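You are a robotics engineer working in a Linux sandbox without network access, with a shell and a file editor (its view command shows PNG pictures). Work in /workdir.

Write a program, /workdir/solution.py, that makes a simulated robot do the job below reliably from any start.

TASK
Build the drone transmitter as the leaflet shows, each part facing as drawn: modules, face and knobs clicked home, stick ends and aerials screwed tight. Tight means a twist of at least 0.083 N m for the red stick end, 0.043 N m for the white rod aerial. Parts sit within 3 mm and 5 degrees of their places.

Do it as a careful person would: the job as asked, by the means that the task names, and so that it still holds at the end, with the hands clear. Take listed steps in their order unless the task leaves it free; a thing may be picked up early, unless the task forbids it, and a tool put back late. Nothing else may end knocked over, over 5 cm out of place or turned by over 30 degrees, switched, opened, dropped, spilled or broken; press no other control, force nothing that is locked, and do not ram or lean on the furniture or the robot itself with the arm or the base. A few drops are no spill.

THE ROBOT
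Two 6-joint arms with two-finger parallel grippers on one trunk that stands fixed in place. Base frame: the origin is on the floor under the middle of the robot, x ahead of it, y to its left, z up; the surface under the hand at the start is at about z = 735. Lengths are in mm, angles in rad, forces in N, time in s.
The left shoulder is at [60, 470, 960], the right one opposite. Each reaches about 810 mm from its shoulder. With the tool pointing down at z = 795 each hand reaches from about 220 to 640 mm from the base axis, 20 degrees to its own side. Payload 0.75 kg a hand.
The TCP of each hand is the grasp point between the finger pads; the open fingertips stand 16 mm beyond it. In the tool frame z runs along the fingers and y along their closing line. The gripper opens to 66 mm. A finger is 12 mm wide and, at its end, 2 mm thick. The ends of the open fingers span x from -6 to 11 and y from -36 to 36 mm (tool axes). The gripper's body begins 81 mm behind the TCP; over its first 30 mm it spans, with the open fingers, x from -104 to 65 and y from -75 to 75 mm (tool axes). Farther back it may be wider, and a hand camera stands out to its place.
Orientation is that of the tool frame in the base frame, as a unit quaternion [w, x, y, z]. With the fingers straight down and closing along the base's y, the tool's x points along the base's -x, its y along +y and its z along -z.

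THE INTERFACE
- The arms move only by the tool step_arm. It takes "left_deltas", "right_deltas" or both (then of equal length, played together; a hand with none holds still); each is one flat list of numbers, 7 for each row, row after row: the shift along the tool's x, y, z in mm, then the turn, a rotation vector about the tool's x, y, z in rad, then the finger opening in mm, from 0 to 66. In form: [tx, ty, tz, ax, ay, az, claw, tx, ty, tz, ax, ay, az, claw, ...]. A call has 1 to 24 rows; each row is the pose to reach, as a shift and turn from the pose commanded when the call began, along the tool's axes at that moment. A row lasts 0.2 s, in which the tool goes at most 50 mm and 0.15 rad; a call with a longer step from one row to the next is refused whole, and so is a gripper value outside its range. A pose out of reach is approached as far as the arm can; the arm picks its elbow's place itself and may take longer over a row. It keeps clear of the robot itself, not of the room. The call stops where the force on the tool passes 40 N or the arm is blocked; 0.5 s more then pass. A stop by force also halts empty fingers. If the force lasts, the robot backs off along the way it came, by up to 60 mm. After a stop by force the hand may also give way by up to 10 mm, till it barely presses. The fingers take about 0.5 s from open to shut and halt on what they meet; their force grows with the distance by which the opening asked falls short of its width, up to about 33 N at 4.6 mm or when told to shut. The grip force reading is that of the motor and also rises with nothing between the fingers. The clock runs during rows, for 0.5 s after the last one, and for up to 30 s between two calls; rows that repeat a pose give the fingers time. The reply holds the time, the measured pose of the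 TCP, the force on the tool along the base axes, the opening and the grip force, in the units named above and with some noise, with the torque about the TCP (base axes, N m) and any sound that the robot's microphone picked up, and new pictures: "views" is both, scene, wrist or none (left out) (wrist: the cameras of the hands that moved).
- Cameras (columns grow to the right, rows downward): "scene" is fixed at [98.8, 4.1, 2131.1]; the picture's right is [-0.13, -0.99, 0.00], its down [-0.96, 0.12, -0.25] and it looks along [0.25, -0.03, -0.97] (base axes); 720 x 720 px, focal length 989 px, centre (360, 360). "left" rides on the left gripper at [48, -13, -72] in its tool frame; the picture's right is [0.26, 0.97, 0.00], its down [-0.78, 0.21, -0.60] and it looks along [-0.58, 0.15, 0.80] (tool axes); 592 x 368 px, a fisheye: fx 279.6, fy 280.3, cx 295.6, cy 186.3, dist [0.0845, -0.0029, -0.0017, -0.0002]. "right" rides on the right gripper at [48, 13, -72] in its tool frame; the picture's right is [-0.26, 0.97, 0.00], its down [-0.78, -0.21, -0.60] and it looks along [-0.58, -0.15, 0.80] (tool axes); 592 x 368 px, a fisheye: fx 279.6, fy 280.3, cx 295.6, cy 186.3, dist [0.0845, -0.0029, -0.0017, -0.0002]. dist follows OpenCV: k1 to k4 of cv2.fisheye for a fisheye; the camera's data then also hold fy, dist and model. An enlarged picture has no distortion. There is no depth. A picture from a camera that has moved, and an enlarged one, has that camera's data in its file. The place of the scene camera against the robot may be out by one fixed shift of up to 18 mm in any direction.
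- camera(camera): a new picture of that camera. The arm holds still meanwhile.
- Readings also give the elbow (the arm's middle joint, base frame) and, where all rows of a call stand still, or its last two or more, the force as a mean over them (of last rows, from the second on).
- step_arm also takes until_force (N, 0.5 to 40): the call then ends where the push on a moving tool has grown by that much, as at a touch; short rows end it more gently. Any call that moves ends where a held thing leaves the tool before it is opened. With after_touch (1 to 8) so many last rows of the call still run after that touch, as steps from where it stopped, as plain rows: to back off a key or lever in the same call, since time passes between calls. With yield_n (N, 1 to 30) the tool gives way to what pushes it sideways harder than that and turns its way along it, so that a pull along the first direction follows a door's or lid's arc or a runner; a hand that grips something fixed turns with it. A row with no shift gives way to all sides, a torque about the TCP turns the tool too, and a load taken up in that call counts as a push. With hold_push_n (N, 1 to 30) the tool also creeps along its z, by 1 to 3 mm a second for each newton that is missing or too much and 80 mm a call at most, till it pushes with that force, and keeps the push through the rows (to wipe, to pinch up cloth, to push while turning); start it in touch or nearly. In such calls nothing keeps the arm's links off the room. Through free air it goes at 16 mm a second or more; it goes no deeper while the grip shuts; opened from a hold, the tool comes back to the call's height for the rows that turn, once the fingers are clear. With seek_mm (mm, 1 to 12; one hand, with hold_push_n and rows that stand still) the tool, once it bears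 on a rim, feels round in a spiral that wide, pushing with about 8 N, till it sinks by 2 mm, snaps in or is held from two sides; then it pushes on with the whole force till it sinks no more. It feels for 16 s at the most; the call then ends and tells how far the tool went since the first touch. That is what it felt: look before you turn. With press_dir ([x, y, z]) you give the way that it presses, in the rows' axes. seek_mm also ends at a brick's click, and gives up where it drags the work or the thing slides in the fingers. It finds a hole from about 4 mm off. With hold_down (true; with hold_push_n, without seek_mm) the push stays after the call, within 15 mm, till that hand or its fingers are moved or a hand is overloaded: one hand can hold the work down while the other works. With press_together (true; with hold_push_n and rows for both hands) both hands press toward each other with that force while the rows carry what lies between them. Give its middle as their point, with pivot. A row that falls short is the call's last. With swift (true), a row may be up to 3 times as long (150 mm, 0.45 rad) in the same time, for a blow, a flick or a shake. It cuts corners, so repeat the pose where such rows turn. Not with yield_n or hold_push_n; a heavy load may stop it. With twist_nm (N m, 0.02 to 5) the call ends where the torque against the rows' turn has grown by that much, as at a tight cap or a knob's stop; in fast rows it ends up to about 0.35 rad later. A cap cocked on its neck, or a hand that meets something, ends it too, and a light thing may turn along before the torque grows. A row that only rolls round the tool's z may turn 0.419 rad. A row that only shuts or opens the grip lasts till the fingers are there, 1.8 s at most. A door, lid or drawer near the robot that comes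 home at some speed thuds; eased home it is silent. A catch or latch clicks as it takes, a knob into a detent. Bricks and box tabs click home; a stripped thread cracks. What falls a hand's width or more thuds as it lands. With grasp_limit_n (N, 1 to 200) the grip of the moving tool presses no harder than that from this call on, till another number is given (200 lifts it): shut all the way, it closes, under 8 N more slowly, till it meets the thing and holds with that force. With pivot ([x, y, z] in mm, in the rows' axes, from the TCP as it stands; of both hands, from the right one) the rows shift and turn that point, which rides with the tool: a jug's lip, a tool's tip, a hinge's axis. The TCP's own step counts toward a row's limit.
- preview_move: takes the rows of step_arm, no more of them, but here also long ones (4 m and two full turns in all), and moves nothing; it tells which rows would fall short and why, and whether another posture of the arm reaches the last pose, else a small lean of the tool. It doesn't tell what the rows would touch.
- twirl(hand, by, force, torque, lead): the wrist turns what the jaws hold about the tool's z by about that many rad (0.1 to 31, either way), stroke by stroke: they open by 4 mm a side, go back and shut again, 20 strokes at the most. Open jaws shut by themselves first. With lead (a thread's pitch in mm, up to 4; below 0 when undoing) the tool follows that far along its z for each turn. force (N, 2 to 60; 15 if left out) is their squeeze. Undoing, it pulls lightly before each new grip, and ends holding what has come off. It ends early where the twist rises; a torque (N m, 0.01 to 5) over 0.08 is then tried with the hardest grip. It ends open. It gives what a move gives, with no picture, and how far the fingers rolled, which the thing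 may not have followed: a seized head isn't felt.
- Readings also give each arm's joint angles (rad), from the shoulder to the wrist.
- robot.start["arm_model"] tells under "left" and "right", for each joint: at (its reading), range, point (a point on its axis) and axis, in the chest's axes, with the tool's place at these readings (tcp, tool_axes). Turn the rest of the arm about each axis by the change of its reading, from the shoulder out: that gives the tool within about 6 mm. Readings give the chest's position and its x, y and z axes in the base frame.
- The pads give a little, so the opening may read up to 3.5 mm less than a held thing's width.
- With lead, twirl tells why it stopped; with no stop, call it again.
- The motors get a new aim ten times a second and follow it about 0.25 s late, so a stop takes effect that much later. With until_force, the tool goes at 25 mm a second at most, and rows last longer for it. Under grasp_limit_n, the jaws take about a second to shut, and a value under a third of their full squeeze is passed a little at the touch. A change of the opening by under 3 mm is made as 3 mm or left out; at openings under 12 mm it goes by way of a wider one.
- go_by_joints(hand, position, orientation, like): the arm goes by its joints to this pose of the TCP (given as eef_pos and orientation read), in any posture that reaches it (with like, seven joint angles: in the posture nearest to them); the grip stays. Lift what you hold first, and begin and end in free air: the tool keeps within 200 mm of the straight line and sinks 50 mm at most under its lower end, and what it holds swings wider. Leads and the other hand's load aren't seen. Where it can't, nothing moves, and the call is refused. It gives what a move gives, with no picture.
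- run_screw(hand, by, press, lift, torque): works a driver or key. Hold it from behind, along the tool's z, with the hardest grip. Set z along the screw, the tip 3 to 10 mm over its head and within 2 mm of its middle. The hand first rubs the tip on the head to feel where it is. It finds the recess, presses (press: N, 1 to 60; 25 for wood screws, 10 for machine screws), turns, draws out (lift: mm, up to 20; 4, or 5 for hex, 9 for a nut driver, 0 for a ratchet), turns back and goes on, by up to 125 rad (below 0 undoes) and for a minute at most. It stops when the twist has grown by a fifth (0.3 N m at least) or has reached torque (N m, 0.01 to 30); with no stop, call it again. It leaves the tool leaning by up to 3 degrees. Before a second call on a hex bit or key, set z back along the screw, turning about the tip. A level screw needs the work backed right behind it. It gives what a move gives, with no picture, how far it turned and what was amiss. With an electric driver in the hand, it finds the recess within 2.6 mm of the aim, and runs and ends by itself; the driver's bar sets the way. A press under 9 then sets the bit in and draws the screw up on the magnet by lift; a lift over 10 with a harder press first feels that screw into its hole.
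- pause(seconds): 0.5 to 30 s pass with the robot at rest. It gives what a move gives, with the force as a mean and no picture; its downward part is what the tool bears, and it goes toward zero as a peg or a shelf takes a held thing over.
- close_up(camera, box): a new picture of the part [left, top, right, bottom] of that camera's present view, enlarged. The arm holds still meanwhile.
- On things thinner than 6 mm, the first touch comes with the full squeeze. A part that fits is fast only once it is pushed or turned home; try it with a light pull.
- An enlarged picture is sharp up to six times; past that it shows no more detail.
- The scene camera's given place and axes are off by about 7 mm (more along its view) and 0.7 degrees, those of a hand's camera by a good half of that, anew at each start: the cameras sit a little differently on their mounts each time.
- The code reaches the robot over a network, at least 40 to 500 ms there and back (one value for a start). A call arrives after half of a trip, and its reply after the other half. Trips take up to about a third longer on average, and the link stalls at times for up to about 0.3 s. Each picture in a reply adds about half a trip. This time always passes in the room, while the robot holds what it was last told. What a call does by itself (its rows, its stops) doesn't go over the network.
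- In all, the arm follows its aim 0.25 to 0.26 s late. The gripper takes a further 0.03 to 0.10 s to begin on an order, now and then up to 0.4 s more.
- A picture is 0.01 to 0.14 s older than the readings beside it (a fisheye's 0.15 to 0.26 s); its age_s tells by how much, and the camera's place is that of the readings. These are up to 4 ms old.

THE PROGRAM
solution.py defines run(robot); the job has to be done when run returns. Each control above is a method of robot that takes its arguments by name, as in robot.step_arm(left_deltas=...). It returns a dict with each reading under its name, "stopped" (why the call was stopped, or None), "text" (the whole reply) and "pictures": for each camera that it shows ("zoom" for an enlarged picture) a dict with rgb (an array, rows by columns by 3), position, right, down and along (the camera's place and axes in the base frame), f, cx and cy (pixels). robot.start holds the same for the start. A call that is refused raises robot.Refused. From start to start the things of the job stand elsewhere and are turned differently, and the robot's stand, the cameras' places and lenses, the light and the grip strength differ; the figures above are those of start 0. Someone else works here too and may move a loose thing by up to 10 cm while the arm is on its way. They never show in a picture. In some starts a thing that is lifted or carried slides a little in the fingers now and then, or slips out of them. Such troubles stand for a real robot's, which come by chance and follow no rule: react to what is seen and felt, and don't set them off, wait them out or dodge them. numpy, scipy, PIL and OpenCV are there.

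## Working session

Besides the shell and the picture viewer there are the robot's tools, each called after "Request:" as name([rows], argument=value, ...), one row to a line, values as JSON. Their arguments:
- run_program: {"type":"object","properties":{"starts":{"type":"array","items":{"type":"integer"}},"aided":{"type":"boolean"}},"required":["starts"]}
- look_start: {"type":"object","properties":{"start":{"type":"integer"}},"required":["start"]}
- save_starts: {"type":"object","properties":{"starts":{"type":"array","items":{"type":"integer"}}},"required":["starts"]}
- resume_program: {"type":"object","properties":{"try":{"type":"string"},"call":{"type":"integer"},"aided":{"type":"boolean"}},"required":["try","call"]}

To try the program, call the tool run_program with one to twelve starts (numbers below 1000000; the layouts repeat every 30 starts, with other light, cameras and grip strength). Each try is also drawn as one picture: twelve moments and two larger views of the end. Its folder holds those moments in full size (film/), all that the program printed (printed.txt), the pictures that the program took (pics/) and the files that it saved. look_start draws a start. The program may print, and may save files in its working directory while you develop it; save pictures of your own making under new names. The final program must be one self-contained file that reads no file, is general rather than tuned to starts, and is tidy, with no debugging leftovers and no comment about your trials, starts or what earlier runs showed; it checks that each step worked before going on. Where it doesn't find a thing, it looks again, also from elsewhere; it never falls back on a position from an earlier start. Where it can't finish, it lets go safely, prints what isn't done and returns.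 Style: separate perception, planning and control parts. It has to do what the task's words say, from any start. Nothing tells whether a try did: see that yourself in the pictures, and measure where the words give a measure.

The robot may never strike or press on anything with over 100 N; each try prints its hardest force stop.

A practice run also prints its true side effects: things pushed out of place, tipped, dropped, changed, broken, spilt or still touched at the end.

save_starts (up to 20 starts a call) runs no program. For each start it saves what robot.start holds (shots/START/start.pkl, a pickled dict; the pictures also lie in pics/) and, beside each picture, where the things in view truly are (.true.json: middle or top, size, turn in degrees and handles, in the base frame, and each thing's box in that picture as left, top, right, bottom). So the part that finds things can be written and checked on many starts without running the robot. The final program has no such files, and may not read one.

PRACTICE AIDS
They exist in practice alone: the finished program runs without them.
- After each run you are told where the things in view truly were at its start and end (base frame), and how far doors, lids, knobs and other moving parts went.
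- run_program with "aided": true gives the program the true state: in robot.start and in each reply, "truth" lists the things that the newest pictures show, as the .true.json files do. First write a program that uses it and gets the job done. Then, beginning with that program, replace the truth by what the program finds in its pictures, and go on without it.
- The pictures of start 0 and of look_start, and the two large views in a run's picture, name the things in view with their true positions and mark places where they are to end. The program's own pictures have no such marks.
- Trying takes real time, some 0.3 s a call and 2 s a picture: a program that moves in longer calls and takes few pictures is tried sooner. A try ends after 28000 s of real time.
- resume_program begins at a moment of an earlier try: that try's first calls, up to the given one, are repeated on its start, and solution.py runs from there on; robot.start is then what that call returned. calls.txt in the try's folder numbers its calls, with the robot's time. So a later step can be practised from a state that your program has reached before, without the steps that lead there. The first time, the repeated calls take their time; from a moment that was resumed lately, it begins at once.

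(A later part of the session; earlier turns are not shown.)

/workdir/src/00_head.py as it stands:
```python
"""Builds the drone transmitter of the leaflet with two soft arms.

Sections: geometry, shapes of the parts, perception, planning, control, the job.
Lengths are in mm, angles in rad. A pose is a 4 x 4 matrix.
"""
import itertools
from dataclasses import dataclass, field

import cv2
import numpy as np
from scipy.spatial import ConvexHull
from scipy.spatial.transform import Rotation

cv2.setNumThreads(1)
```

```bash
cd /workdir; cat dev/mini.py dev/grid_proto.py dev/cal_proto.py dev/shapes_t.py dev/mont.py
```

```text
import numpy as np, pickle, time, os
from scipy.spatial.transform import Rotation as Rot
np.set_printoptions(precision=2,suppress=True,linewidth=200)
def q2R(q): return Rot.from_quat([q[1],q[2],q[3],q[0]]).as_matrix()
def rv(v): return Rot.from_rotvec(v).as_matrix()
def logR(R): return Rot.from_matrix(R).as_rotvec()
def say(*a): print(*a,file=open("log.txt","a"))
DOWN=np.diag([-1.,1,-1])
def down(yaw,tilt=0.): return rv([0,0,yaw])@DOWN@rv([0,-tilt,0])
class Mini:
    def __init__(s,robot):
        s.r=robot; s.last=robot.start; s.log=[]; s.gap={'left':66,'right':66}
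    def pose(s,h): return np.array(s.last[h+'_eef_pos']),q2R(s.last[h+'_orientation'])
    def rows(s,h,rows,**kw):
        t=time.time()
        r=s.r.step_arm(**{h+'_deltas':[float(x) for row in rows for x in row]},**kw)
        s.last=r; s.log.append(dict(kind='step',hand=h,rows=rows,kw=kw,reply=r,dt=time.time()-t)); return r
    def goto(s,h,p,R,n=1,step=40,**kw):
        for i in range(n):
            p0,R0=s.pose(h)
            d=R0.T@(np.array(p)-p0); w=logR(R0.T@R)
            k=int(max(1,np.ceil(np.linalg.norm(d)/step),np.ceil(np.linalg.norm(w)/0.14)))
            s.rows(h,[[*(d*j/k),*(w*j/k),s.gap[h]] for j in range(1,k+1)],**kw)
            p0,R0=s.pose(h)
            say(' goto',h,np.array(p),'err',p0-p,np.degrees(logR(R0@R.T)),'F',s.last[h+'_contact_force'],s.last['stopped'],'t',s.last['time_s'],'dt %.2f'%s.log[-1]['dt'])
    def pic(s,cam,box=None,tag=''):
        t=time.time()
        r=s.r.camera(camera=cam) if box is None else s.r.close_up(camera=cam,box=[int(b) for b in box])
        p=list(r['pictures'].values())[0]
        s.log.append(dict(kind='pic',cam=cam,box=box,pic=p,state={k:v for k,v in s.last.items() if k!='pictures'},tag=tag,dt=time.time()-t))
        say(' pic',cam,box,p['rgb'].shape,p['f'],p['cx'],p['cy'],p['along'],'dt %.2f'%(time.time()-t))
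        return r
    def save(s): pickle.dump(s.log,open('log.pkl','wb'))
import pickle,sys,time
exec(open('/workdir/src/00_head.py').read()); exec(open('/workdir/src/10_geometry.py').read())
np.set_printoptions(precision=2,suppress=True,linewidth=200)
TABLE_Z=735.; PITCH=50.
class View:
    def __init__(s,pic):
        s.rgb=pic['rgb']; s.f=pic['f']; s.c=np.array([pic['cx'],pic['cy']])-0.5
        u,_,vt=np.linalg.svd(np.array([pic['right'],pic['down'],pic['along']]).T)
        s.T=pose(pic['position'],u@vt)
    def rays(s,uv): return np.c_[(uv-s.c)/s.f,np.ones(len(uv))]
def mat_mask(rgb):
    L=np.log(cv2.GaussianBlur(rgb,(0,0),1.5).astype(np.float32)+4)
    a=L[...,0]-L[...,2]; b=L[...,1]-L[...,2]
    cand=(a<-0.3)&(a>-1.0)&(b<-0.08)&(b>-0.5)&(L[...,2]>np.log(70))
    ma,mb=np.median(a[cand]),np.median(b[cand])
    return (np.abs(a-ma)<0.22)&(np.abs(b-mb-(a-ma)*0.45)<0.07)&(L[...,2]>np.median(L[...,2][cand])-0.8)
def ridges(v,sig=1.3):
    m=cv2.erode(mat_mask(v.rgb).astype(np.uint8),np.ones((7,7),np.uint8))>0
    g=cv2.GaussianBlur(np.log(v.rgb[...,0].astype(np.float32)+v.rgb[...,1]+10),(0,0),sig)
    xx=cv2.Sobel(g,-1,2,0)/4; yy=cv2.Sobel(g,-1,0,2)/4; xy=cv2.Sobel(g,-1,1,1)/4
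    gx=cv2.Sobel(g,-1,1,0)/8; gy=cv2.Sobel(g,-1,0,1)/8
    a=(yy-xx)/2; b=-xy
    l=np.maximum(-(xx+yy)/2+np.hypot(a,b),0)*m
    A=cv2.GaussianBlur(a*l,(0,0),3); B=cv2.GaussianBlur(b*l,(0,0),3); C=cv2.GaussianBlur(np.hypot(a,b)*l,(0,0),3)
    noise=np.median(l[m])
    y,x=np.nonzero((l>2.5*noise)&(np.hypot(A,B)>0.75*C))
    th=0.5*np.arctan2(B[y,x],A[y,x]); n=np.c_[np.cos(th),np.sin(th)]
    t=(gx[y,x]*n[:,0]+gy[y,x]*n[:,1])/l[y,x]
    ok=np.abs(t)*np.abs(n).max(1)<0.5
    uv=np.c_[x,y]+n*t[:,None]
    return uv[ok],n[ok]
def locate(v,prior,uv,n,free_phase=True):
    d=v.rays(uv); m=unit(np.cross(d,np.c_[-n[:,1],n[:,0],np.zeros(len(n))]))
    R=prior[:3,:3].copy(); c=prior[:3,3].copy()
    keep=(unit(d)@R.T)[:,2]<-0.35; d=d[keep]; m=m[keep]
    for lim in (0.25,0.2,0.15,0.1,0.07,0.05,0.05):
        M=m@R.T; k=(np.abs(M[:,0])<np.abs(M[:,1])).astype(int)  # k: axis that is constant along the line
        E=np.eye(3)[1-k]; r=(M*E).sum(1); J=np.cross(M,E); w=tukey(r,lim)
        R=rot(-np.linalg.solve((J.T*w)@J+np.eye(3)*0.5,(J.T*w)@r+0.5*rotvec(R@prior[:3,:3].T)))@R
    ok=np.abs(r)<0.08; d=d[ok]; k=k[ok]; i=np.arange(len(k))
    r=d@R.T; s=-(r[i,k]/r[:,2]); h=c[2]-TABLE_Z+np.arange(-20,20.1,1.0)
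    w=1/(1+(r[:,:2]**2).sum(1)/r[:,2]**2)
    Z=np.array([(np.exp(2j*np.pi*(c[a]+np.outer(h,s[k==a]))/PITCH)*w[k==a]).sum(1) for a in (0,1)])
    j=np.abs(Z).sum(0).argmax(); c[2]=TABLE_Z+h[j]; c[:2]-=np.angle(Z[:,j])*PITCH/2/np.pi
    for lim in (12,8,5,3,2,1.5,1.2,1.2):
        r=d@R.T; h=c[2]-TABLE_Z; X=c[k]-h*r[i,k]/r[:,2]
        g=np.zeros((len(k),3)); g[i,k]=1; g[:,2]=-r[i,k]/r[:,2]
        gr=g*(-h/r[:,2])[:,None]; scale=v.f/norm((gr@R)[:,:2])
        e=wrap(X,PITCH)*scale; J=np.c_[g,np.cross(r,gr)]*scale[:,None]; w=tukey(e,lim)
        H=(J.T*w)@J; st=-np.linalg.solve(H+np.diag([.01]*3+[100]*3),(J.T*w)@e)
        c+=st[:3]; R=rot(st[3:])@R
    return pose(c,R),int((w>0).sum()),len(uv),np.sqrt((w*e*e).sum()/w.sum()),H
if __name__=='__main__':
  for s in (0,5,9):
    L=[e for e in pickle.load(open(f'/workdir/runs/005_start{s}/log.pkl','rb')) if e['kind']=='pic' and e['tag'] in('grid','small')]
    V=[View(e['pic']) for e in L]; t=time.time(); RG=[ridges(v) for v in V]; t1=time.time()
    z=0
    for v,(uv,n) in zip(V,RG):
        m=unit(np.cross(v.rays(uv),np.c_[-n[:,1],n[:,0],np.zeros(len(n))]))@v.T[:3,:3].T
        z+=np.exp(4j*np.arctan2(m[:,1],m[:,0])).sum()
    G=flat_pose(0,0,0,np.angle(z)/4)
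    res=[locate(v,inverse(G)@v.T,*rg) for v,rg in zip(V,RG)]; t2=time.time()
    off=np.array([(inverse(G)@v.T)[:2,3]-r[0][:2,3] for v,r in zip(V,res)])
    ph=np.angle(np.exp(2j*np.pi*off/PITCH).sum(0))*PITCH/2/np.pi
    G=G@pose([*ph,0]); res=[locate(v,inverse(G)@v.T,*rg) for v,rg in zip(V,RG)]
    print('start',s,'yaw',yaw_of(G)/DEG,ph,(t1-t)/len(V),(t2-t1)/len(V))
    out=[]
    for i,(e,v,r) in enumerate(zip(L,V,res)):
        h=e['cam']; q=e['state'][h+'_orientation']; tool=pose(e['state'][h+'_eef_pos'],Rotation.from_quat(q[1:]+q[:1]).as_matrix())
        true=G@r[0]@inverse(v.T)@tool
        dd=difference(true,tool)
        out.append(dict(hand=h,q=e['state'][h+'_joint angles'],tool=tool,true=true,n=r[1],N=r[2],rms=r[3],H=r[4],tag=e['tag'],cam=G@r[0],read=v.T,F=e['state'][h+'_contact_force']))
        if s==0 and i<34: print(i,h,e['tag'],r[1],r[2],'%.2f'%r[3],dd[:3],dd[3:]/DEG,np.array(e['state'][h+'_joint angles'])[[0,1,3,5,6]])
    pickle.dump((G,out),open(f'/tmp/cal{s}.pkl','wb'))
import pickle,sys,time
exec(open('/workdir/src/00_head.py').read()); exec(open('/workdir/src/10_geometry.py').read())
np.set_printoptions(precision=2,suppress=True,linewidth=200)
class Chain:
    def __init__(s,model,chest):
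        j=[i for i,r in enumerate(model['range']) if r[1]>r[0]]; s.j=j
        s.at=np.array(model['at'])[j]; s.pt=np.array(model['point'])[j]+chest; s.ax=unit(np.array(model['axis'])[j])
        u,_,vt=np.linalg.svd(np.array(model['tool_axes']).T); s.tool=pose(np.array(model['tcp'])+chest,u@vt)
    def fk(s,q):
        T=np.eye(4); P=[];A=[]
        for p,a,d in zip(s.pt,s.ax,q-s.at):
            P.append(apply(T,p)); A.append(T[:3,:3]@a); R=rot(a*d); T=T@pose(p-R@p,R)
        T=T@s.tool; P=np.array(P);A=np.array(A)
        return T,np.r_[np.cross(A,T[:3,3]-P).T,A.T],P,A
def skew(v): return np.array([[0,-v[2],v[1]],[v[2],0,-v[0]],[-v[1],v[0],0]])
if __name__=='__main__':
 for s in (0,5,9):
  st=pickle.load(open(f'shots/{s}/start.pkl','rb')); G,out=pickle.load(open(f'/tmp/cal{s}.pkl','rb'))
  for h in ('right','left'):
    ch=Chain(st['arm_model'][h],np.array([0,0,960.]))
    O=[o for o in out if o['hand']==h and o['n']>500]
    A=[];b=[];Js=[];fkerr=[]
    for o in O:
        q=np.array(o['q'])[ch.j]; T,J,P,Ax=ch.fk(q); fkerr.append(difference(T,o['tool']))
        R=T[:3,:3]; Z=np.zeros((3,3))
        tau=np.array([np.cross(T[:3,3]-T[:3,2]*120-P[i],-EZ)@Ax[i] for i in range(6)])/400
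        A.append(np.c_[J,J[:,1:5]*tau[1:5],np.r_[np.c_[R,Z],np.c_[Z,R]],np.r_[np.c_[np.eye(3),-skew(T[:3,3]-[450,0,735])],np.c_[Z,np.eye(3)]]]); b.append(difference(o['true'],o['tool'])); Js.append(J)
    A=np.array(A);b=np.array(b); W=np.array([1,1,1,200,200,200.])
    pri=np.r_[[.05]*6,[.02]*4,[4]*3,[.01]*3,[5]*3,[.02]*3]
    w=np.ones(len(b))
    for it in range(5):
        M=(A*W[:,None]*w[:,None,None]).reshape(-1,A.shape[2]); x=np.linalg.solve(M.T@M+np.diag(1/pri**2),M.T@(b*W*w[:,None]).ravel())
        r=b-A@x; w=1.0*(norm(r*W)<12)
    print(s,h,len(O),'outl',np.nonzero(w==0)[0],'fk',np.abs(fkerr).max(0)[:3],'dq',x[:6]/DEG,'flex',x[6:10]/DEG,'tool',x[10:13],x[13:16]/DEG,'base',x[16:19],x[19:]/DEG)
    r=r[w>0]; rq=np.array([np.linalg.solve(J,e) for J,e in zip(np.array(Js)[w>0],r)])
    print('   mean',b[w>0].mean(0)/[1,1,1,DEG,DEG,DEG],'resid',r.std(0)/[1,1,1,DEG,DEG,DEG],'joint',rq.std(0)/DEG,'minN',sorted(o['n'] for o in out if o['hand']==h)[:3])
    if s==0 and h=='right':
        Q=np.array([np.array(o['q'])[ch.j] for o in O])
        for i in range(1,14): print(np.round((Q[i]-Q[i-1])/DEG,1),rq[i]/DEG)
def pocket(half_x, half_y, floor, rim, wall, chamfer, material):
    profile = [(wall, floor), (wall, rim), (chamfer, rim), (0, rim - chamfer), (0, floor)]
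    return prism(half_x, half_y, profile, material)


def base_mesh():
    floor, rim, wall, chamfer, tab, ring, lug = ~6.11, ~13.82, ~3.26, ~1.51, ~25.56, ~13.56, ~18.74
    top, thick, outer, inner = ~19.73, ~3.06, ~11.49, ~8.27
    return join(
        prism(85, 70, [(0, 0), (0, top), (-thick, top), (-thick, floor)], "grey", ~22.23, 5, "grey", "grey"),
        pair(pocket(~22.33, ~20.29, floor, rim, wall, chamfer, "grey"), ~52.11, ~7.99),
        pair(pocket(~9.29, ~7.31, floor, rim, wall, chamfer, "grey"), ~56.09, ~51.04),
        pocket(~29.33, ~15.29, floor, rim, wall, chamfer, "grey").at(0, ~-47.03),
        patch(~5.54, ~14.11, floor, "red").at(~23.05, ~-47.17),
        pair(lathe([(outer, floor), (outer, ring), (~9.43, ring), (inner, ~10.80), (inner, floor)], "grey"), ~56.08, ~-43.06),
        *[pair(lathe([(pr, floor), (pr, pz), (pt, ph)], "grey", top="grey", facets=10), px, y)
          for pr, pz, pt, ph, px in [(~1.60, ~16.34, ~0.79, ~19.97, ~18.53)] for y in (~46.97, ~-19.10)],
        pair(box(~11.06, ~10.07, 0, lug, "grey", ~3.21, 3), ~40.11, ~81.03),
        *[pair(lathe([(r, lug), (r, ~25.88), (~1.30, ~27.82)], "brass", top="brass", facets=16), ~40.00, ~81.03) for r in [~2.78]],
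        pair(box(~6.13, ~1.58, floor, tab, "grey"), ~32.00, ~65.23),
        pair(box(~6.69, ~1.60, floor, tab, "grey"), ~39.49, ~-65.29),
        pair(box(~1.77, ~6.02, floor, tab, "grey"), ~80.56, ~-24.00))


def face_mesh():
    top, ring, outer, inner, shaft = ~18.95, ~19.01, ~21.38, ~18.86, ~2.94
    return join(
        box(85, 70, 0, top, "cream", ~21.96, 5),
        pair(lathe([(outer, top), (outer, ring), (inner, ring), (inner, top + 0.03)], "dark", top="open", facets=32), ~51.97, ~7.95),
        pair(disc(~4.43, top, "open", 16), ~55.93, ~50.96),
        patch(~16.66, ~10.65, top, "open").at(0, ~-4.03),
        box(~7.75, ~11.79, top, ~32.67, "dark", ~2.76, 2).at(0, ~24.94),
        pair(lathe([(shaft, top), (shaft, ~24.91), (~1.32, ~26.86)], "steel", top="steel", facets=16), ~26.98, ~51.93),
        *[patch(w, l, top, "dark").at(p * k, y) for w, l, p, y in [(~0.68, ~5.94, ~4.00, ~-53.07)] for k in range(-4, 5)])


def battery_mesh():
    top, cut = ~23.53, ~18.45
    return join(
        box(~29.03, ~14.94, 0, top - 0.1, "teal", ~3.04, 3),
        box((29 - cut) / 2, ~14.98, 0, top, "red", ~3.00, 3).at((29 + cut) / 2),
        patch(~20.14, ~10.18, top, "white").at(~-4.91))


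def board_mesh():
    under, top, rim, wall, chamfer, post = ~8.39, ~9.82, ~15.89, ~2.77, ~1.23, ~3.62
    foot = join(lathe([(post, 0), (post, under)], "brass", bottom="brass", facets=12),
                lathe([(~3.62, top + 0.03), (~1.68, top + 0.03)], "brass", top="bore", facets=12))
    return join(
        box(~22.75, ~38.06, under, top, "green", ~1.87, 2),
        *[pair(foot, x, s * y) for x, y in [(~18.46, ~33.03)] for s in (-1, 1)],
        pocket(~12.20, ~7.18, top, rim, wall, chamfer, "blue").at(0, ~-17.96),
        pocket(~9.13, ~6.12, top, rim, wall, chamfer, "white").at(0, ~19.09))


def display_mesh():
    under, top = ~6.22, ~18.55
    return join(
        box(~12.59, ~5.87, 0, under, "black"), box(~18.90, ~12.80, under, top, "blue"),
        patch(~16.55, ~7.61, top, "lcd").at(0, ~3.42), patch(~16.64, ~2.93, top, "white").at(0, ~-8.54))


def radio_mesh():
    under, top = ~6.36, ~16.76
    return join(
        box(~9.14, ~5.53, 0, under, "black"), box(~14.82, ~9.79, under, top, "steel"),
        lathe([(r, top) for r in [~2.13]] + [(~3.02, ~17.72)], "brass", top="brass", facets=16))


def motor_mesh():
    r, top, head = ~8.02, ~20.10, ~5.52
    return join(
        lathe([(r, 0), (r, ~18.91), (~7.03, top)], "steel", "steel", "steel"),
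        lathe([(head, ~20.59), (head, ~26.00)], "brass", "brass", "brass"))


def toggle_mesh():
    top, bush, neck = ~28.42, ~3.20, ~36.91
    return join(
        prism(~8.73, ~6.87, [(0, 0), (0, ~24.60), (0, top, "steel")], "orange", bottom="orange", top="steel"),
        lathe([(bush, top), (bush, ~35.76), (~1.24, neck), (~2.15, ~49.85), (~1.20, ~52.37)], "steel", top="steel", facets=16))


def stick_mesh():
    top, ring, rim, inner, nut, stud, half = ~28.56, ~18.05, ~33.55, ~13.33, ~43.45, ~1.93, ~19.70
    screw = disc(~1.56, top, "steel", 10)
    upright = pose((0, -half, ~16.59), rot(EX * np.pi / 2))
    return join(
        box(~21.65, half, 0, top, "black", ~1.23, 2),
        patch(~11.07, ~6.15, 0, "label").moved(upright),
        *[pair(screw, x, s * y) for x, y in [(~18.03, ~15.86)] for s in (-1, 1)],
        lathe([(ring, top), (ring, ~31.92), (~16.52, rim), (inner, rim), (~10.34, ~36.08, "black"), (4, ~38.00)],
              "steel", top="black", facets=32),
        lathe([(r, z) for r in [~3.77] for z in (38, nut)], "steel", top="steel", facets=12),
        lathe([(stud, nut), (stud, ~51.21), (~0.32, ~53.65)], "steel", top="steel", facets=12))


def knob_mesh():
    r, top = ~8.64, ~15.22
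    return join(lathe([(r, 0), (r, top)], "black", "black", "dark"), disc(~6.24, top, "yellow"),
                disc(3.5, 0, "bore", 12).moved(pose(rotation=rot(EX * np.pi))))


def cap_mesh():
    r, groove, top, c = ~6.10, ~12.14, ~18.04, ~0.02
    profile = [(~3.33, 0), (r - c, 0), (r, c), (r, groove - 0.3), (r - 0.3, groove), (r, groove + 0.3), (r, top - c), (r - c, top)]
    return lathe(profile, "ruby", "bore", "ruby")


def aerial_mesh():
    r, collar = ~6.94, ~13.16
    profile = [(r, 0), (r, collar), (~6.89, collar + 0.1, "white"), (~6.96, 60), (~5.60, ~90.95), (~3.02, ~95.21)]
    return lathe(profile, "brass", "brass", "white")


def holder_mesh():
    return box(~45.0, ~20.0, 0, ~10.0, "steel", ~4.0, 3)


def finger_mesh():
    rows = [(-84, -20, 20, 8.0, 27.5), (-64, -22, 22, 8.0, 27.5), (-54, -29, ~23.35, 7.0, ~28.21), (-44, ~-25.88, ~20.06, ~6.01, ~25.19),
            (-35, ~-22.39, ~15.49, ~5.04, ~24.43), (16, ~-4.59, ~5.28, ~0.07, ~1.81)]
    rings = [[(x1, y1, z), (x0, y1, z), (x0, y0, z), (x1, y0, z)] for z, x0, x1, y0, y1 in rows]
    return loft(rings, ["finger"] * 5, "finger", "finger")
import sys, numpy as np, cv2
def mont(ims, cols=3, size=500, out='/tmp/m.png', labels=None):
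    rows=(len(ims)+cols-1)//cols
    hs=max(int(round(im.shape[0]*size/im.shape[1])) for im in ims)
    W=np.zeros((rows*hs,cols*size,3),np.uint8)
    for i,im in enumerate(ims):
        h=int(round(im.shape[0]*size/im.shape[1]))
        t=cv2.resize(im,(size,h),interpolation=cv2.INTER_AREA if size<im.shape[1] else cv2.INTER_CUBIC)
        if labels: cv2.putText(t,str(labels[i]),(4,16),0,0.5,(255,255,0),1)
        W[(i//cols)*hs:(i//cols)*hs+h,(i%cols)*size:(i%cols+1)*size]=t
    cv2.imwrite(out,W[...,::-1])
if __name__=='__main__':
    cols,size=int(sys.argv[1]),int(sys.argv[2])
    fs=sys.argv[3:]
    mont([cv2.imread(f)[...,::-1] for f in fs],cols,size,labels=[f.split('/')[-1][:-4] for f in fs])
```

View /workdir/start0/pics/000_scene.png

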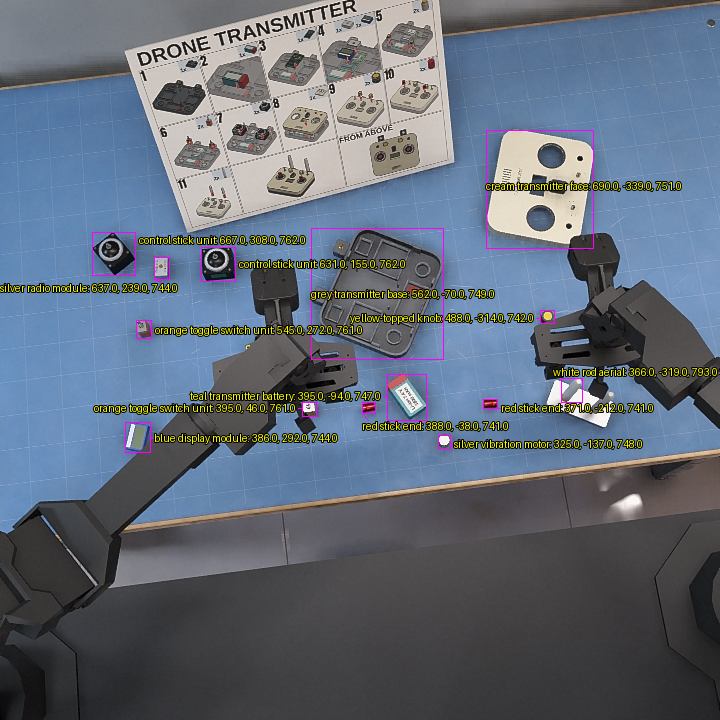

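```bash
cd /workdir; ls pics runs runs/00{1,2,3}*/ | head -80; cat dev/shapefit.py dev/fingerfit.py dev/prep.py; cat solution.py | head -80; cat shots/0/pics/*scene.true.json | head -60
```

```text
pics:

runs:
001_start0
003_start0
004_start10
004_start11
004_start2
004_start3
005_start0
005_start5
005_start9
006_start0
006_start3
006_start5

runs/001_start0/:
calls.txt
film
film.png
pics
printed.txt
solution.py

runs/003_start0/:
calls.txt
film
film.png
log.pkl
pics
printed.txt
solution.py
import sys,re,pickle,time,json
for f in ('00_head','10_geometry','20_mesh','30_view','40_fit'): exec(open(f'/workdir/src/{f}.py').read())
sys.path.insert(0,'/workdir/dev'); from mont import mont
np.set_printoptions(precision=2,suppress=True,linewidth=200)
SRC=open('/workdir/dev/shapes_t.py').read()
def get(name):
    m=re.search(r'def %s_mesh\(\):.*?(?=\n\n\n|\Z)'%name,SRC,re.S); body=m.group(0)
    vals=np.array([float(x) for x in re.findall(r'~(-?[\d.]*\d)',body)]); k=iter(range(999))
    code=re.sub(r'~(-?[\d.]*\d)',lambda m:'P[%d]'%next(k),body).replace('_mesh()','_mesh(P)')
    exec(SRC[:SRC.index('def base_mesh')],globals()); exec(code,globals())
    return globals()[name+'_mesh'],vals,body
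def put(name,vals):
    global SRC
    _,_,body=get(name); k=iter(vals)
    new=re.sub(r'~(-?[\d.]*\d)',lambda m:'~%.2f'%next(k),body); SRC=SRC.replace(body,new); open('/workdir/dev/shapes_t.py','w').write(SRC); return new
TN=dict(base='base',face='face',battery='battery',board='board',display='display',radio='radio',motor='motor',toggle='toggle',stick='stick unit',knob='knob',cap='stick end',aerial='aerial')
def truth_pose(name,t):
    c=np.array(t['centre']); T=flat_pose(c[0],c[1],735,t['yaw']*DEG)
    if name=='base': T=T@pose((0,-10.5,0))
    if name=='aerial': T[2,3]=745
    if name=='cap': T=T@pose((0,0,6.5),rot(-EY*np.pi/2))@pose((0,0,-9))
    return T
def draw(v,mesh,T,o=None,size=400,pad=0.1):
    o=o or Outline(v,mesh,T,count=1500)
    px=o.project(T)[0]; lo,hi=px.min(0),px.max(0); c=(lo+hi)/2; r=(hi-lo).max()*(0.5+pad); s=size/2/r
    im=cv2.warpAffine(v.rgb,np.array([[s,0,size/2-s*c[0]],[0,s,size/2-s*c[1]]]),(size,size),flags=cv2.INTER_CUBIC)
    im=(255*(im/255.)**0.8).astype(np.uint8)
    for p in (px-c)*s+size/2: cv2.circle(im,(int(p[0]*16),int(p[1]*16)),12,(255,0,255),-1,cv2.LINE_AA,4)
    return im
def align(v,mesh,T,mm=30):
    # exhaustive image shift on oriented edges, then turn the camera to suit
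    o=Outline(v,mesh,T,count=200); px,n,loc=o.project(T); R=int(mm*v.f/loc[:,2].mean()); k=max(1,R//40)
    t=cv2.GaussianBlur(v.tone,(0,0),k*0.8); gx=cv2.Sobel(t,-1,1,0)*k/4; gy=cv2.Sobel(t,-1,0,1)*k/4
    d=np.arange(-R,R+1,k); S=0
    for p,nn,c in zip(px,n,o.contrast):
        ix=np.clip(int(p[0])+d,0,v.size[0]-1); iy=np.clip(int(p[1])+d,0,v.size[1]-1)
        X,Y=gx[np.ix_(iy,ix)],gy[np.ix_(iy,ix)]; g=X*nn[0]+Y*nn[1]; h=Y*nn[0]-X*nn[1]; m=norm(g)
        S=S+(m/(m+norm(h)*2+0.1))*(0.6+0.4*(g@unit(c))/(m+1e-6))
    j,i=np.unravel_index(S.argmax(),S.shape); c=px.mean(0)
    a,b=unit(v.rays(np.array([c,c+[d[i],d[j]]]))); v.T=v.T@pose(rotation=rot(turn_between(b,a)))
def views_of(name,mesh):
    D=pickle.load(open('/workdir/dev/close.pkl','rb')); groups={}
    for d in D:
        if TN[name] in d['truth']['name'] and not(name=='stick'):
            v=View(d['zoom']); v.T=d['T']; v.scene=False
            groups.setdefault(d['start'],[truth_pose(name,d['truth']),[]])[1].append(v)
    G=[]
    for T,vs in groups.values():
        sh=[]
        for v in vs:
            T0=v.T; align(v,mesh,T,9); p=v.project(T[None,:3,3]); v.T=T0; sh.append(v.on_plane(p,T[2,3])[0]-T[:3,3])
        G.append([shifted(T,np.median(sh,0)),vs])
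    for s in (2,3,10,11):
        for e in pickle.load(open(f'/workdir/runs/004_start{s}/log.pkl','rb')):
            if e['kind']=='pic' and TN[name] in e['tag']['name']:
                v=View(e['pic']); v.scene=True; T=truth_pose(name,e['tag']); align(v,mesh,T); G.append([T,[v]])
    return G
def bundle(name,G,fn,P,free=True,sched=(1.2,0.8,0.6,0.4,0.3,0.25,0.2,0.2,0.15,0.15),prior=1.0):
    P=P.copy(); P0=P.copy(); n=len(P)
    for it,mm in enumerate(sched):
        mesh=fn(P); fr=free and it>=2
        dm=[fn(P+np.eye(n)[i]*0.01) for i in range(n)] if fr else []
        N=n+6*len(G); H=np.zeros((N,N)); b=np.zeros(N); H[:n,:n]=np.eye(n)/prior**2; b[:n]=(P0-P)/prior**2; sup=[]
        for gi,g in enumerate(G):
            T,vs=g; idx=np.r_[np.arange(n),n+6*gi+np.arange(6)]
            H[idx[n:],idx[n:]]+=1/np.array([5,5,0.001 if not vs[0].scene else 3,.01,.01,.05])**2
            for v in vs:
                o=Outline(v,mesh,T,count=700)
                if len(o.points)<10: sup.append(0); continue
                pm=v.f/v.local(T[:3,3])[2]; sp=max(mm*pm,0.9)
                o.search(T,3*sp); e,w,J=o.match(T,sp); sup.append(o.support.mean())
                if it>=4 and sup[-1]<0.22: continue
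                Jp=np.zeros((len(e),n))
                for i,m in enumerate(dm): Jp[:,i]=(((o.on_mesh(m)[0]-o.points)/0.01@T[:3,:3].T)*J[:,:3]).sum(1)
                J=np.c_[Jp,J]; w=w/(0.2*pm)**2*0.3
                H[np.ix_(idx,idx)]+=(J.T*w)@J; b[idx]+=(J.T*w)@e
        x=np.linalg.solve(H,b); P+=x[:n]
        for gi,g in enumerate(G): g[0]=nudged(g[0],x[n+6*gi:n+6*gi+6])
    return P,np.array(sup),np.sqrt(np.diag(np.linalg.inv(H)))[:n]
if __name__=='__main__':
    ims=[]; size=int(sys.argv[1])
    for name in sys.argv[2:]:
        fn,P,_=get(name); G=views_of(name,fn(P))
        Q,sup,sd=bundle(name,G,fn,P); print(name,'support',sup); print(put(name,Q)); 
        pickle.dump(G,open(f'/workdir/dev/G_{name}.pkl','wb'))
        allv=[(g[0],v) for g in G for v in g[1]]; hand=[i for i in np.argsort(-sup) if not allv[i][1].scene]; sc=[i for i in np.argsort(-sup) if allv[i][1].scene]
        for i in (hand[:1]+sc)[:2]: ims.append(draw(allv[i][1],fn(Q),allv[i][0],size=size))
    mont(ims,min(len(ims),max(2,1600//size)),size)
__name__='x'; exec(open('/workdir/dev/shapefit.py').read())
fn,P,_=get('finger'); P0=P.copy()
def mirror(m):
    s=np.array([1,-1,1]); return Mesh((m.quads*s)[:,::-1],m.material,m.edges*s,m.sides,m.crease)
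def hand(P,g):
    f=fn(P).at(0,g/2); return join(f,mirror(f))
G=[]
for s in (0,5,9):
    L=[e for e in pickle.load(open(f'runs/005_start{s}/log.pkl','rb')) if e['kind']=='pic' and 'finger' in e['tag']]
    for h in ('right','left'):
        vs=[]
        for e in L:
            if e['cam']==h and e['state'][h+'_finger_gap']>5:
                q=e['state'][h+'_orientation']; tool=pose(e['state'][h+'_eef_pos'],Rotation.from_quat(q[1:]+q[:1]).as_matrix())
                v=View(e['pic']); v.T=inverse(tool)@v.read; v.g=e['state'][h+'_finger_gap']; vs.append(v)
        for v in vs: v.T=vs[0].T
        G.append([np.eye(4),vs,s,h])
        if s==0: print(h,vs[0].T[:3])
def sil(v,m,T):
    o=Outline(v,m,T,count=400); k=norm(o.contrast)>0.6
    o.edge,o.fraction,o.points,o.tangents,o.contrast=o.edge[k],o.fraction[k],o.points[k],o.tangents[k],o.contrast[k]; return o
n=len(P)
for it,mm in enumerate((6,5,4,3,2,1.5,1,1,0.7,0.5,0.5,0.4,0.3,0.3,0.2,0.2,0.2)):
    N=n+6*len(G); H=np.zeros((N,N)); b=np.zeros(N); pr=0.01 if it<5 else 2; H[:n,:n]=np.eye(n)/pr**2; b[:n]=(P0-P)/pr**2; sup=[]
    for gi,g in enumerate(G):
        T,vs=g[:2]; idx=np.r_[np.arange(n),n+6*gi+np.arange(6)]; w0=1/np.array([3,3,3,.005,.005,.005])**2
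        H[idx[n:],idx[n:]]+=w0; b[idx[n:]]-=w0*difference(T,np.eye(4))
        for v in vs:
            o=sil(v,hand(P,v.g),T); pm=v.f/90; sp=max(mm*pm,1); o.search(T,3*sp); e,w,J=o.match(T,sp); sup.append(o.support.mean())
            Jp=np.zeros((len(e),n))
            if it>=5:
              for i in range(n): Jp[:,i]=(((o.on_mesh(hand(P+np.eye(n)[i]*.01,v.g))[0]-o.points)/0.01@T[:3,:3].T)*J[:,:3]).sum(1)
            J=np.c_[Jp,J]; w=w/(max(mm,0.3)*pm)**2*0.2; H[np.ix_(idx,idx)]+=(J.T*w)@J; b[idx]+=(J.T*w)@e
    x=np.linalg.solve(H,b); P=P+x[:n]
    for gi,g in enumerate(G): g[0]=nudged(g[0],x[n+6*gi:n+6*gi+6])
print(put('finger',P)); print(np.array(sup)[:12])
for g in G: print(g[2:],difference(g[0],np.eye(4))/[1,1,1,DEG,DEG,DEG])
mont([draw(v,None,G[0][0],sil(v,hand(P,v.g),G[0][0]),450,0.02) for v in [G[0][1][i] for i in (0,1,6,7)]],4,400)
# locate all close-ups of runs/006 by the grid and store them with the truth
import sys; sys.argv=['x']; __name__='x'
exec(open('/tmp/grid.py').read())
D=[]
for s in (0,5):
    G,_=pickle.load(open(f'/tmp/cal{s}.pkl','rb'))
    L=[e for e in pickle.load(open(f'/workdir/runs/006_start{s}/log.pkl','rb')) if e['kind']=='pic']
    for w,z in zip(L[::2],L[1::2]):
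        v=View(w['pic']); r=locate(v,inverse(G)@v.T,*ridges(v))
        D.append(dict(start=s,hand=w['cam'],wide=w['pic'],zoom=z['pic'],T=G@r[0],n=r[1],truth=z['tag'],state=w['state']))
pickle.dump(D,open('/workdir/dev/close.pkl','wb'))
import collections
c=collections.defaultdict(list)
for i,d in enumerate(D): c[d['truth']['name'],d['start']].append(i)
for k,v in c.items(): print(k,v[0],v[-1],min(D[i]['n'] for i in v))
import numpy as np, pickle, time, os
from scipy.spatial.transform import Rotation as Rot
np.set_printoptions(precision=2,suppress=True,linewidth=200)
def q2R(q): return Rot.from_quat([q[1],q[2],q[3],q[0]]).as_matrix()
def rv(v): return Rot.from_rotvec(v).as_matrix()
def logR(R): return Rot.from_matrix(R).as_rotvec()
def say(*a): print(*a,file=open("log.txt","a"))
DOWN=np.diag([-1.,1,-1])
def down(yaw,tilt=0.): return rv([0,0,yaw])@DOWN@rv([0,-tilt,0])
class Mini:
    def __init__(s,robot):
        s.r=robot; s.last=robot.start; s.log=[]; s.gap={'left':66,'right':66}
    def pose(s,h): return np.array(s.last[h+'_eef_pos']),q2R(s.last[h+'_orientation'])
    def rows(s,h,rows,**kw):
        t=time.time()
        r=s.r.step_arm(**{h+'_deltas':[float(x) for row in rows for x in row]},**kw)
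        s.last=r; s.log.append(dict(kind='step',hand=h,rows=rows,kw=kw,reply=r,dt=time.time()-t)); return r
    def goto(s,h,p,R,n=1,step=40,**kw):
        for i in range(n):
            p0,R0=s.pose(h)
            d=R0.T@(np.array(p)-p0); w=logR(R0.T@R)
            k=int(max(1,np.ceil(np.linalg.norm(d)/step),np.ceil(np.linalg.norm(w)/0.14)))
            s.rows(h,[[*(d*j/k),*(w*j/k),s.gap[h]] for j in range(1,k+1)],**kw)
            p0,R0=s.pose(h)
            say(' goto',h,np.array(p),'err',p0-p,np.degrees(logR(R0@R.T)),'F',s.last[h+'_contact_force'],s.last['stopped'],'t',s.last['time_s'],'dt %.2f'%s.log[-1]['dt'])
    def pic(s,cam,box=None,tag=''):
        t=time.time()
        r=s.r.camera(camera=cam) if box is None else s.r.close_up(camera=cam,box=[int(b) for b in box])
        p=list(r['pictures'].values())[0]
        s.log.append(dict(kind='pic',cam=cam,box=box,pic=p,state={k:v for k,v in s.last.items() if k!='pictures'},tag=tag,dt=time.time()-t))
        say(' pic',cam,box,p['rgb'].shape,p['f'],p['cx'],p['cy'],p['along'],'dt %.2f'%(time.time()-t))
        return r
    def save(s): pickle.dump(s.log,open('log.pkl','wb'))
def proj(p,X):
    d=np.array(X)-p['position']; c=np.array([d@p['right'],d@p['down'],d@p['along']])
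    return p['f']*c[:2]/c[2]+[p['cx'],p['cy']]
def fish(p,X):
    d=np.array(X)-p['position']; c=np.array([d@p['right'],d@p['down'],d@p['along']])
    r=np.hypot(*c[:2]); t=np.arctan2(r,c[2]); return c[:2]/r*t*(1+0.0845*t*t)*280+[295.6,186.3]
def run(robot):
    m=Mini(robot); W=[86,0,506,368]
    sc=robot.start['pictures']['scene']; truth=robot.start['truth']
    SH={'left':np.array([60,470,0.]),'right':np.array([60,-470,0.])}
    if sc['position'][1]<-1000:
        m.goto('left',[300,470,1100],down(0))
        P=np.array([400,-330,960.]); d=sc['position']-P; az=np.arctan2(d[1],d[0])+np.pi; el=np.arctan2(d[2],np.hypot(*d[:2]))
        for k in (0,1):
            R=rv([0,0,az])@rv([0,el,0])@rv([0,0,-k*np.pi/2])@DOWN
            m.goto('right',P,R,n=3)
            for g in (66,20,0):
                m.gap['right']=g; m.rows('right',[[0,0,0,0,0,0,g]])
                m.pic('right',W,'own')
                u,v=proj(sc,P+[0,0,25]); m.pic('scene',[u-85,v-85,u+85,v+85],'tip')
            u,v=proj(sc,P+[0,0,100]); m.pic('scene',[u-200,max(v-200,0),u+200,max(v-200,0)+400],'hand')
        m.save(); return
    aer=[np.array(t['centre']) for t in truth if 'aerial' in t['name']][0]
    seen=set()
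    for t in sorted(truth,key=lambda t:min(np.linalg.norm((t['centre']-s)[:2]) for s in SH.values())):
        if t['name'] in seen: continue
        seen.add(t['name']); X=np.array(t['centre'])
        h=min(SH,key=lambda k:np.linalg.norm((X-SH[k])[:2])); o='left' if h=='right' else 'right'
        if np.linalg.norm((X-SH[h])[:2])>620: continue
        m.goto(o,m.pose(o)[0]*[1,1,0]+[0,0,950],m.pose(o)[1]); m.goto(o,SH[o]+[280,0,1000],down(0))
        az=np.arctan2(*(X-SH[h])[1::-1]); big=t['size'][0]>100 or 'aerial' in t['name']
        for yaw,tilt in ((0,0),(0,0.35),(1.0,0.1),(2.0,0.1),(0,-0.3),(-1.0,0.1),(-2.0,0.1)):
            R=down(az+yaw,tilt); ray=R@np.array([-0.36,0.1*(1 if h=='left' else -1),0.93]); ray/=np.linalg.norm(ray)
            D=230 if big else 160
            while True:
                P=X-ray*D-R@[48,-13 if h=='left' else 13,-72]
                if P[2]>(880 if np.linalg.norm((P-aer)[:2])<170 else 825): break
                D+=5
            if np.linalg.norm(P-R[:,2]*200-SH[h]-[0,0,960])>598: continue
            m.goto(h,m.pose(h)[0]*[1,1,0]+[0,0,900],m.pose(h)[1]); m.goto(h,P*[1,1,0]+[0,0,900],down(az+yaw/2)); m.goto(h,P*[1,1,0]+[0,0,900],R); m.goto(h,P,R)
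            p=list(m.pic(h,W,'wide')['pictures'].values())[0]
            u,v=fish(p,X); r=min(280*(max(t['size'])*0.6+20)/D,150); v=max(v,r)
            m.pic(h,[u-r,v-r,u+r,v+r],t)
        m.goto(h,m.pose(h)[0]*[1,1,0]+[0,0,900],down(az))
    m.save()
{"time_s": 0.0, "things": [{"name": "grey transmitter base", "centre": [562.0, -70.0, 749.0], "size": [170.0, 161.0, 28.0], "yaw": -30.0, "tilt": 0, "foot_top_z": [735.0, 763.0], "box": [311, 228, 443, 359]}, {"name": "green transmitter board", "centre": [471.0, 98.0, 743.0], "size": [46.0, 76.0, 16.0], "yaw": -75.0, "tilt": 0, "foot_top_z": [735.0, 751.0]}, {"name": "teal transmitter battery", "centre": [395.0, -94.0, 747.0], "size": [58.0, 30.0, 24.0], "yaw": 27.0, "tilt": 0, "foot_top_z": [735.0, 759.0], "box": [387, 374, 426, 420]}, {"name": "control stick unit", "centre": [667.0, 308.0, 762.0], "size": [44.0, 40.0, 54.0], "yaw": 34.0, "tilt": 0, "foot_top_z": [735.0, 789.0], "box": [92, 232, 135, 275]}, {"name": "orange toggle switch unit", "centre": [545.0, 272.0, 761.0], "size": [18.0, 14.0, 52.0], "yaw": -176.0, "tilt": 0, "foot_top_z": [735.0, 787.0], "box": [136, 320, 151, 338]}, {"name": "silver vibration motor", "centre": [381.0, 133.0, 748.0], "size": [16.0, 16.0, 26.0], "yaw": -171.0, "tilt": 0, "foot_top_z": [735.0, 761.0]}, {"name": "control stick unit", "centre": [631.0, 155.0, 762.0], "size": [44.0, 40.0, 54.0], "yaw": -92.0, "tilt": 0, "foot_top_z": [735.0, 789.0], "box": [201, 247, 235, 281]}, {"name": "orange toggle switch unit", "centre": [395.0, 46.0, 761.0], "size": [18.0, 14.0, 52.0], "yaw": -90.0, "tilt": 0, "foot_top_z": [735.0, 787.0], "box": [302, 402, 316, 416]}, {"name": "silver vibration motor", "centre": [325.0, -137.0, 748.0], "size": [16.0, 16.0, 26.0], "yaw": -176.0, "tilt": 0, "foot_top_z":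 [735.0, 761.0], "box": [438, 435, 450, 448]}, {"name": "blue display module", "centre": [386.0, 292.0, 744.0], "size": [38.0, 26.0, 19.0], "yaw": 163.0, "tilt": 0, "foot_top_z": [735.0, 754.0], "box": [125, 422, 150, 452]}, {"name": "silver radio module", "centre": [637.0, 239.0, 744.0], "size": [30.0, 20.0, 18.0], "yaw": -5.0, "tilt": 0, "foot_top_z": [735.0, 752.0], "box": [154, 257, 169, 279]}, {"name": "cream transmitter face", "centre": [690.0, -339.0, 751.0], "size": [170.0, 140.0, 33.0], "yaw": 161.0, "tilt": 0, "foot_top_z": [735.0, 768.0], "box": [486, 130, 593, 248]}, {"name": "red stick end", "centre": [371.0, -212.0, 741.0], "size": [13.0, 13.0, 18.0], "yaw": 86.0, "tilt": 90, "foot_top_z": [735.0, 748.0], "box": [483, 399, 497, 408]}, {"name": "yellow-topped knob", "centre": [488.0, -314.0, 742.0], "size": [18.0, 18.0, 15.0], "yaw": -69.0, "tilt": 0, "foot_top_z": [735.0, 750.0], "box": [540, 310, 554, 323]}, {"name": "white rod aerial", "centre": [366.0, -319.0, 793.0], "size": [14.0, 14.0, 96.0], "yaw": -120.0, "tilt": 0, "foot_top_z": [745.0, 841.0], "box": [561, 378, 582, 402]}, {"name": "red stick end", "centre": [388.0, -38.0, 741.0], "size": [13.0, 13.0, 18.0], "yaw": -87.0, "tilt": 90, "foot_top_z": [735.0, 748.0], "box": [362, 402, 375, 413]}]}ls: cannot access 'runs/002*/': No such file or directory
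```

```bash
cd /workdir; ls runs/001_start0/pics runs/003_start0/pics | head -40; python3 - <<'E'
import pickle
st=pickle.load(open('shots/0/start.pkl','rb'))
print(st.keys()); print(st['arm_model']['right']); print({k:v for k,v in st['pictures']['right'].items() if k!='rgb'})
E
```

```text
runs/001_start0/pics:
000_left.json
000_left.png
000_right.json
000_right.png
000_scene.json
000_scene.png
001_zoom.json
001_zoom.png
002_zoom.json
002_zoom.png
003_zoom.json
003_zoom.png
004_zoom.json
004_zoom.png
005_zoom.json
005_zoom.png
006_zoom.json
006_zoom.png
007_zoom.json
007_zoom.png
008_zoom.json
008_zoom.png
009_zoom.json
009_zoom.png
010_zoom.json
010_zoom.png
011_zoom.json
011_zoom.png

runs/003_start0/pics:
000_left.json
000_left.png
000_right.json
000_right.png
000_scene.json
000_scene.png
004_left.json
004_left.png
005_zoom.json
dict_keys(['stopped', 'text', 'time_s', 'left_eef_pos', 'left_orientation', 'left_contact_force', 'left_torque', 'left_finger_gap', 'left_grasp_force', 'left_joint angles', 'left_elbow', 'right_eef_pos', 'right_orientation', 'right_contact_force', 'right_torque', 'right_finger_gap', 'right_grasp_force', 'right_joint angles', 'right_elbow', 'chest position', 'chest axes', 'pictures', 'arm_model'])
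{'at': [0.52691, -0.011, 0.0, 1.81567, -0.00087, 1.34862, 0.52395], 'range': [[-3.05433, 3.05433], [-1.81514, 1.22173], [0.0, 0.0], [0.03491, 3.10669], [-3.05433, 3.05433], [-1.8326, 2.19911], [-3.05433, 3.05433]], 'point': [[60.0, -470.0, -48.0], [60.0, -470.0, 0.0], [60.0, -470.0, 0.0], [108.6, -441.7, 300.6], [276.8, -343.9, 254.3], [360.9, -294.9, 231.1], [359.9, -295.6, 126.4]], 'axis': [[0.0, 0.0, 1.0], [-0.5029, 0.8643, 0.0], [0.0, 0.0, 0.0], [-0.5029, 0.8643, 0.0], [0.8408, 0.4892, -0.2317], [-0.5031, 0.8642, -0.0009], [-0.0097, -0.0067, -0.9999]], 'slides': [False, False, False, False, False, False, False], 'tcp': [359.0, -296.3, 31.4], 'tool_axes': [[-1.0, -0.0024, 0.0089], [-0.0025, 1.0, -0.0067], [-0.0089, -0.0067, -0.9999]]}
{'position': array([ 311.7, -283. , 1064.4]), 'right': array([ 0.2521,  0.9677, -0.0079]), 'down': array([ 0.7817, -0.1989,  0.5911]), 'along': array([ 0.5704, -0.1551, -0.8065]), 'f': 279.6, 'cx': 295.6, 'cy': 186.3, 'fy': 280.3, 'dist': array([ 0.0845, -0.0029, -0.0017, -0.0002]), 'model': 'fisheye', 'age_s': 0.17}
```

```bash
cd /workdir; python3 dev/mont.py 4 400 runs/001_start0/pics/0{01,02,03,04,05,06,07,08,09,10,11}_zoom.png
```

```text
(no output)
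```

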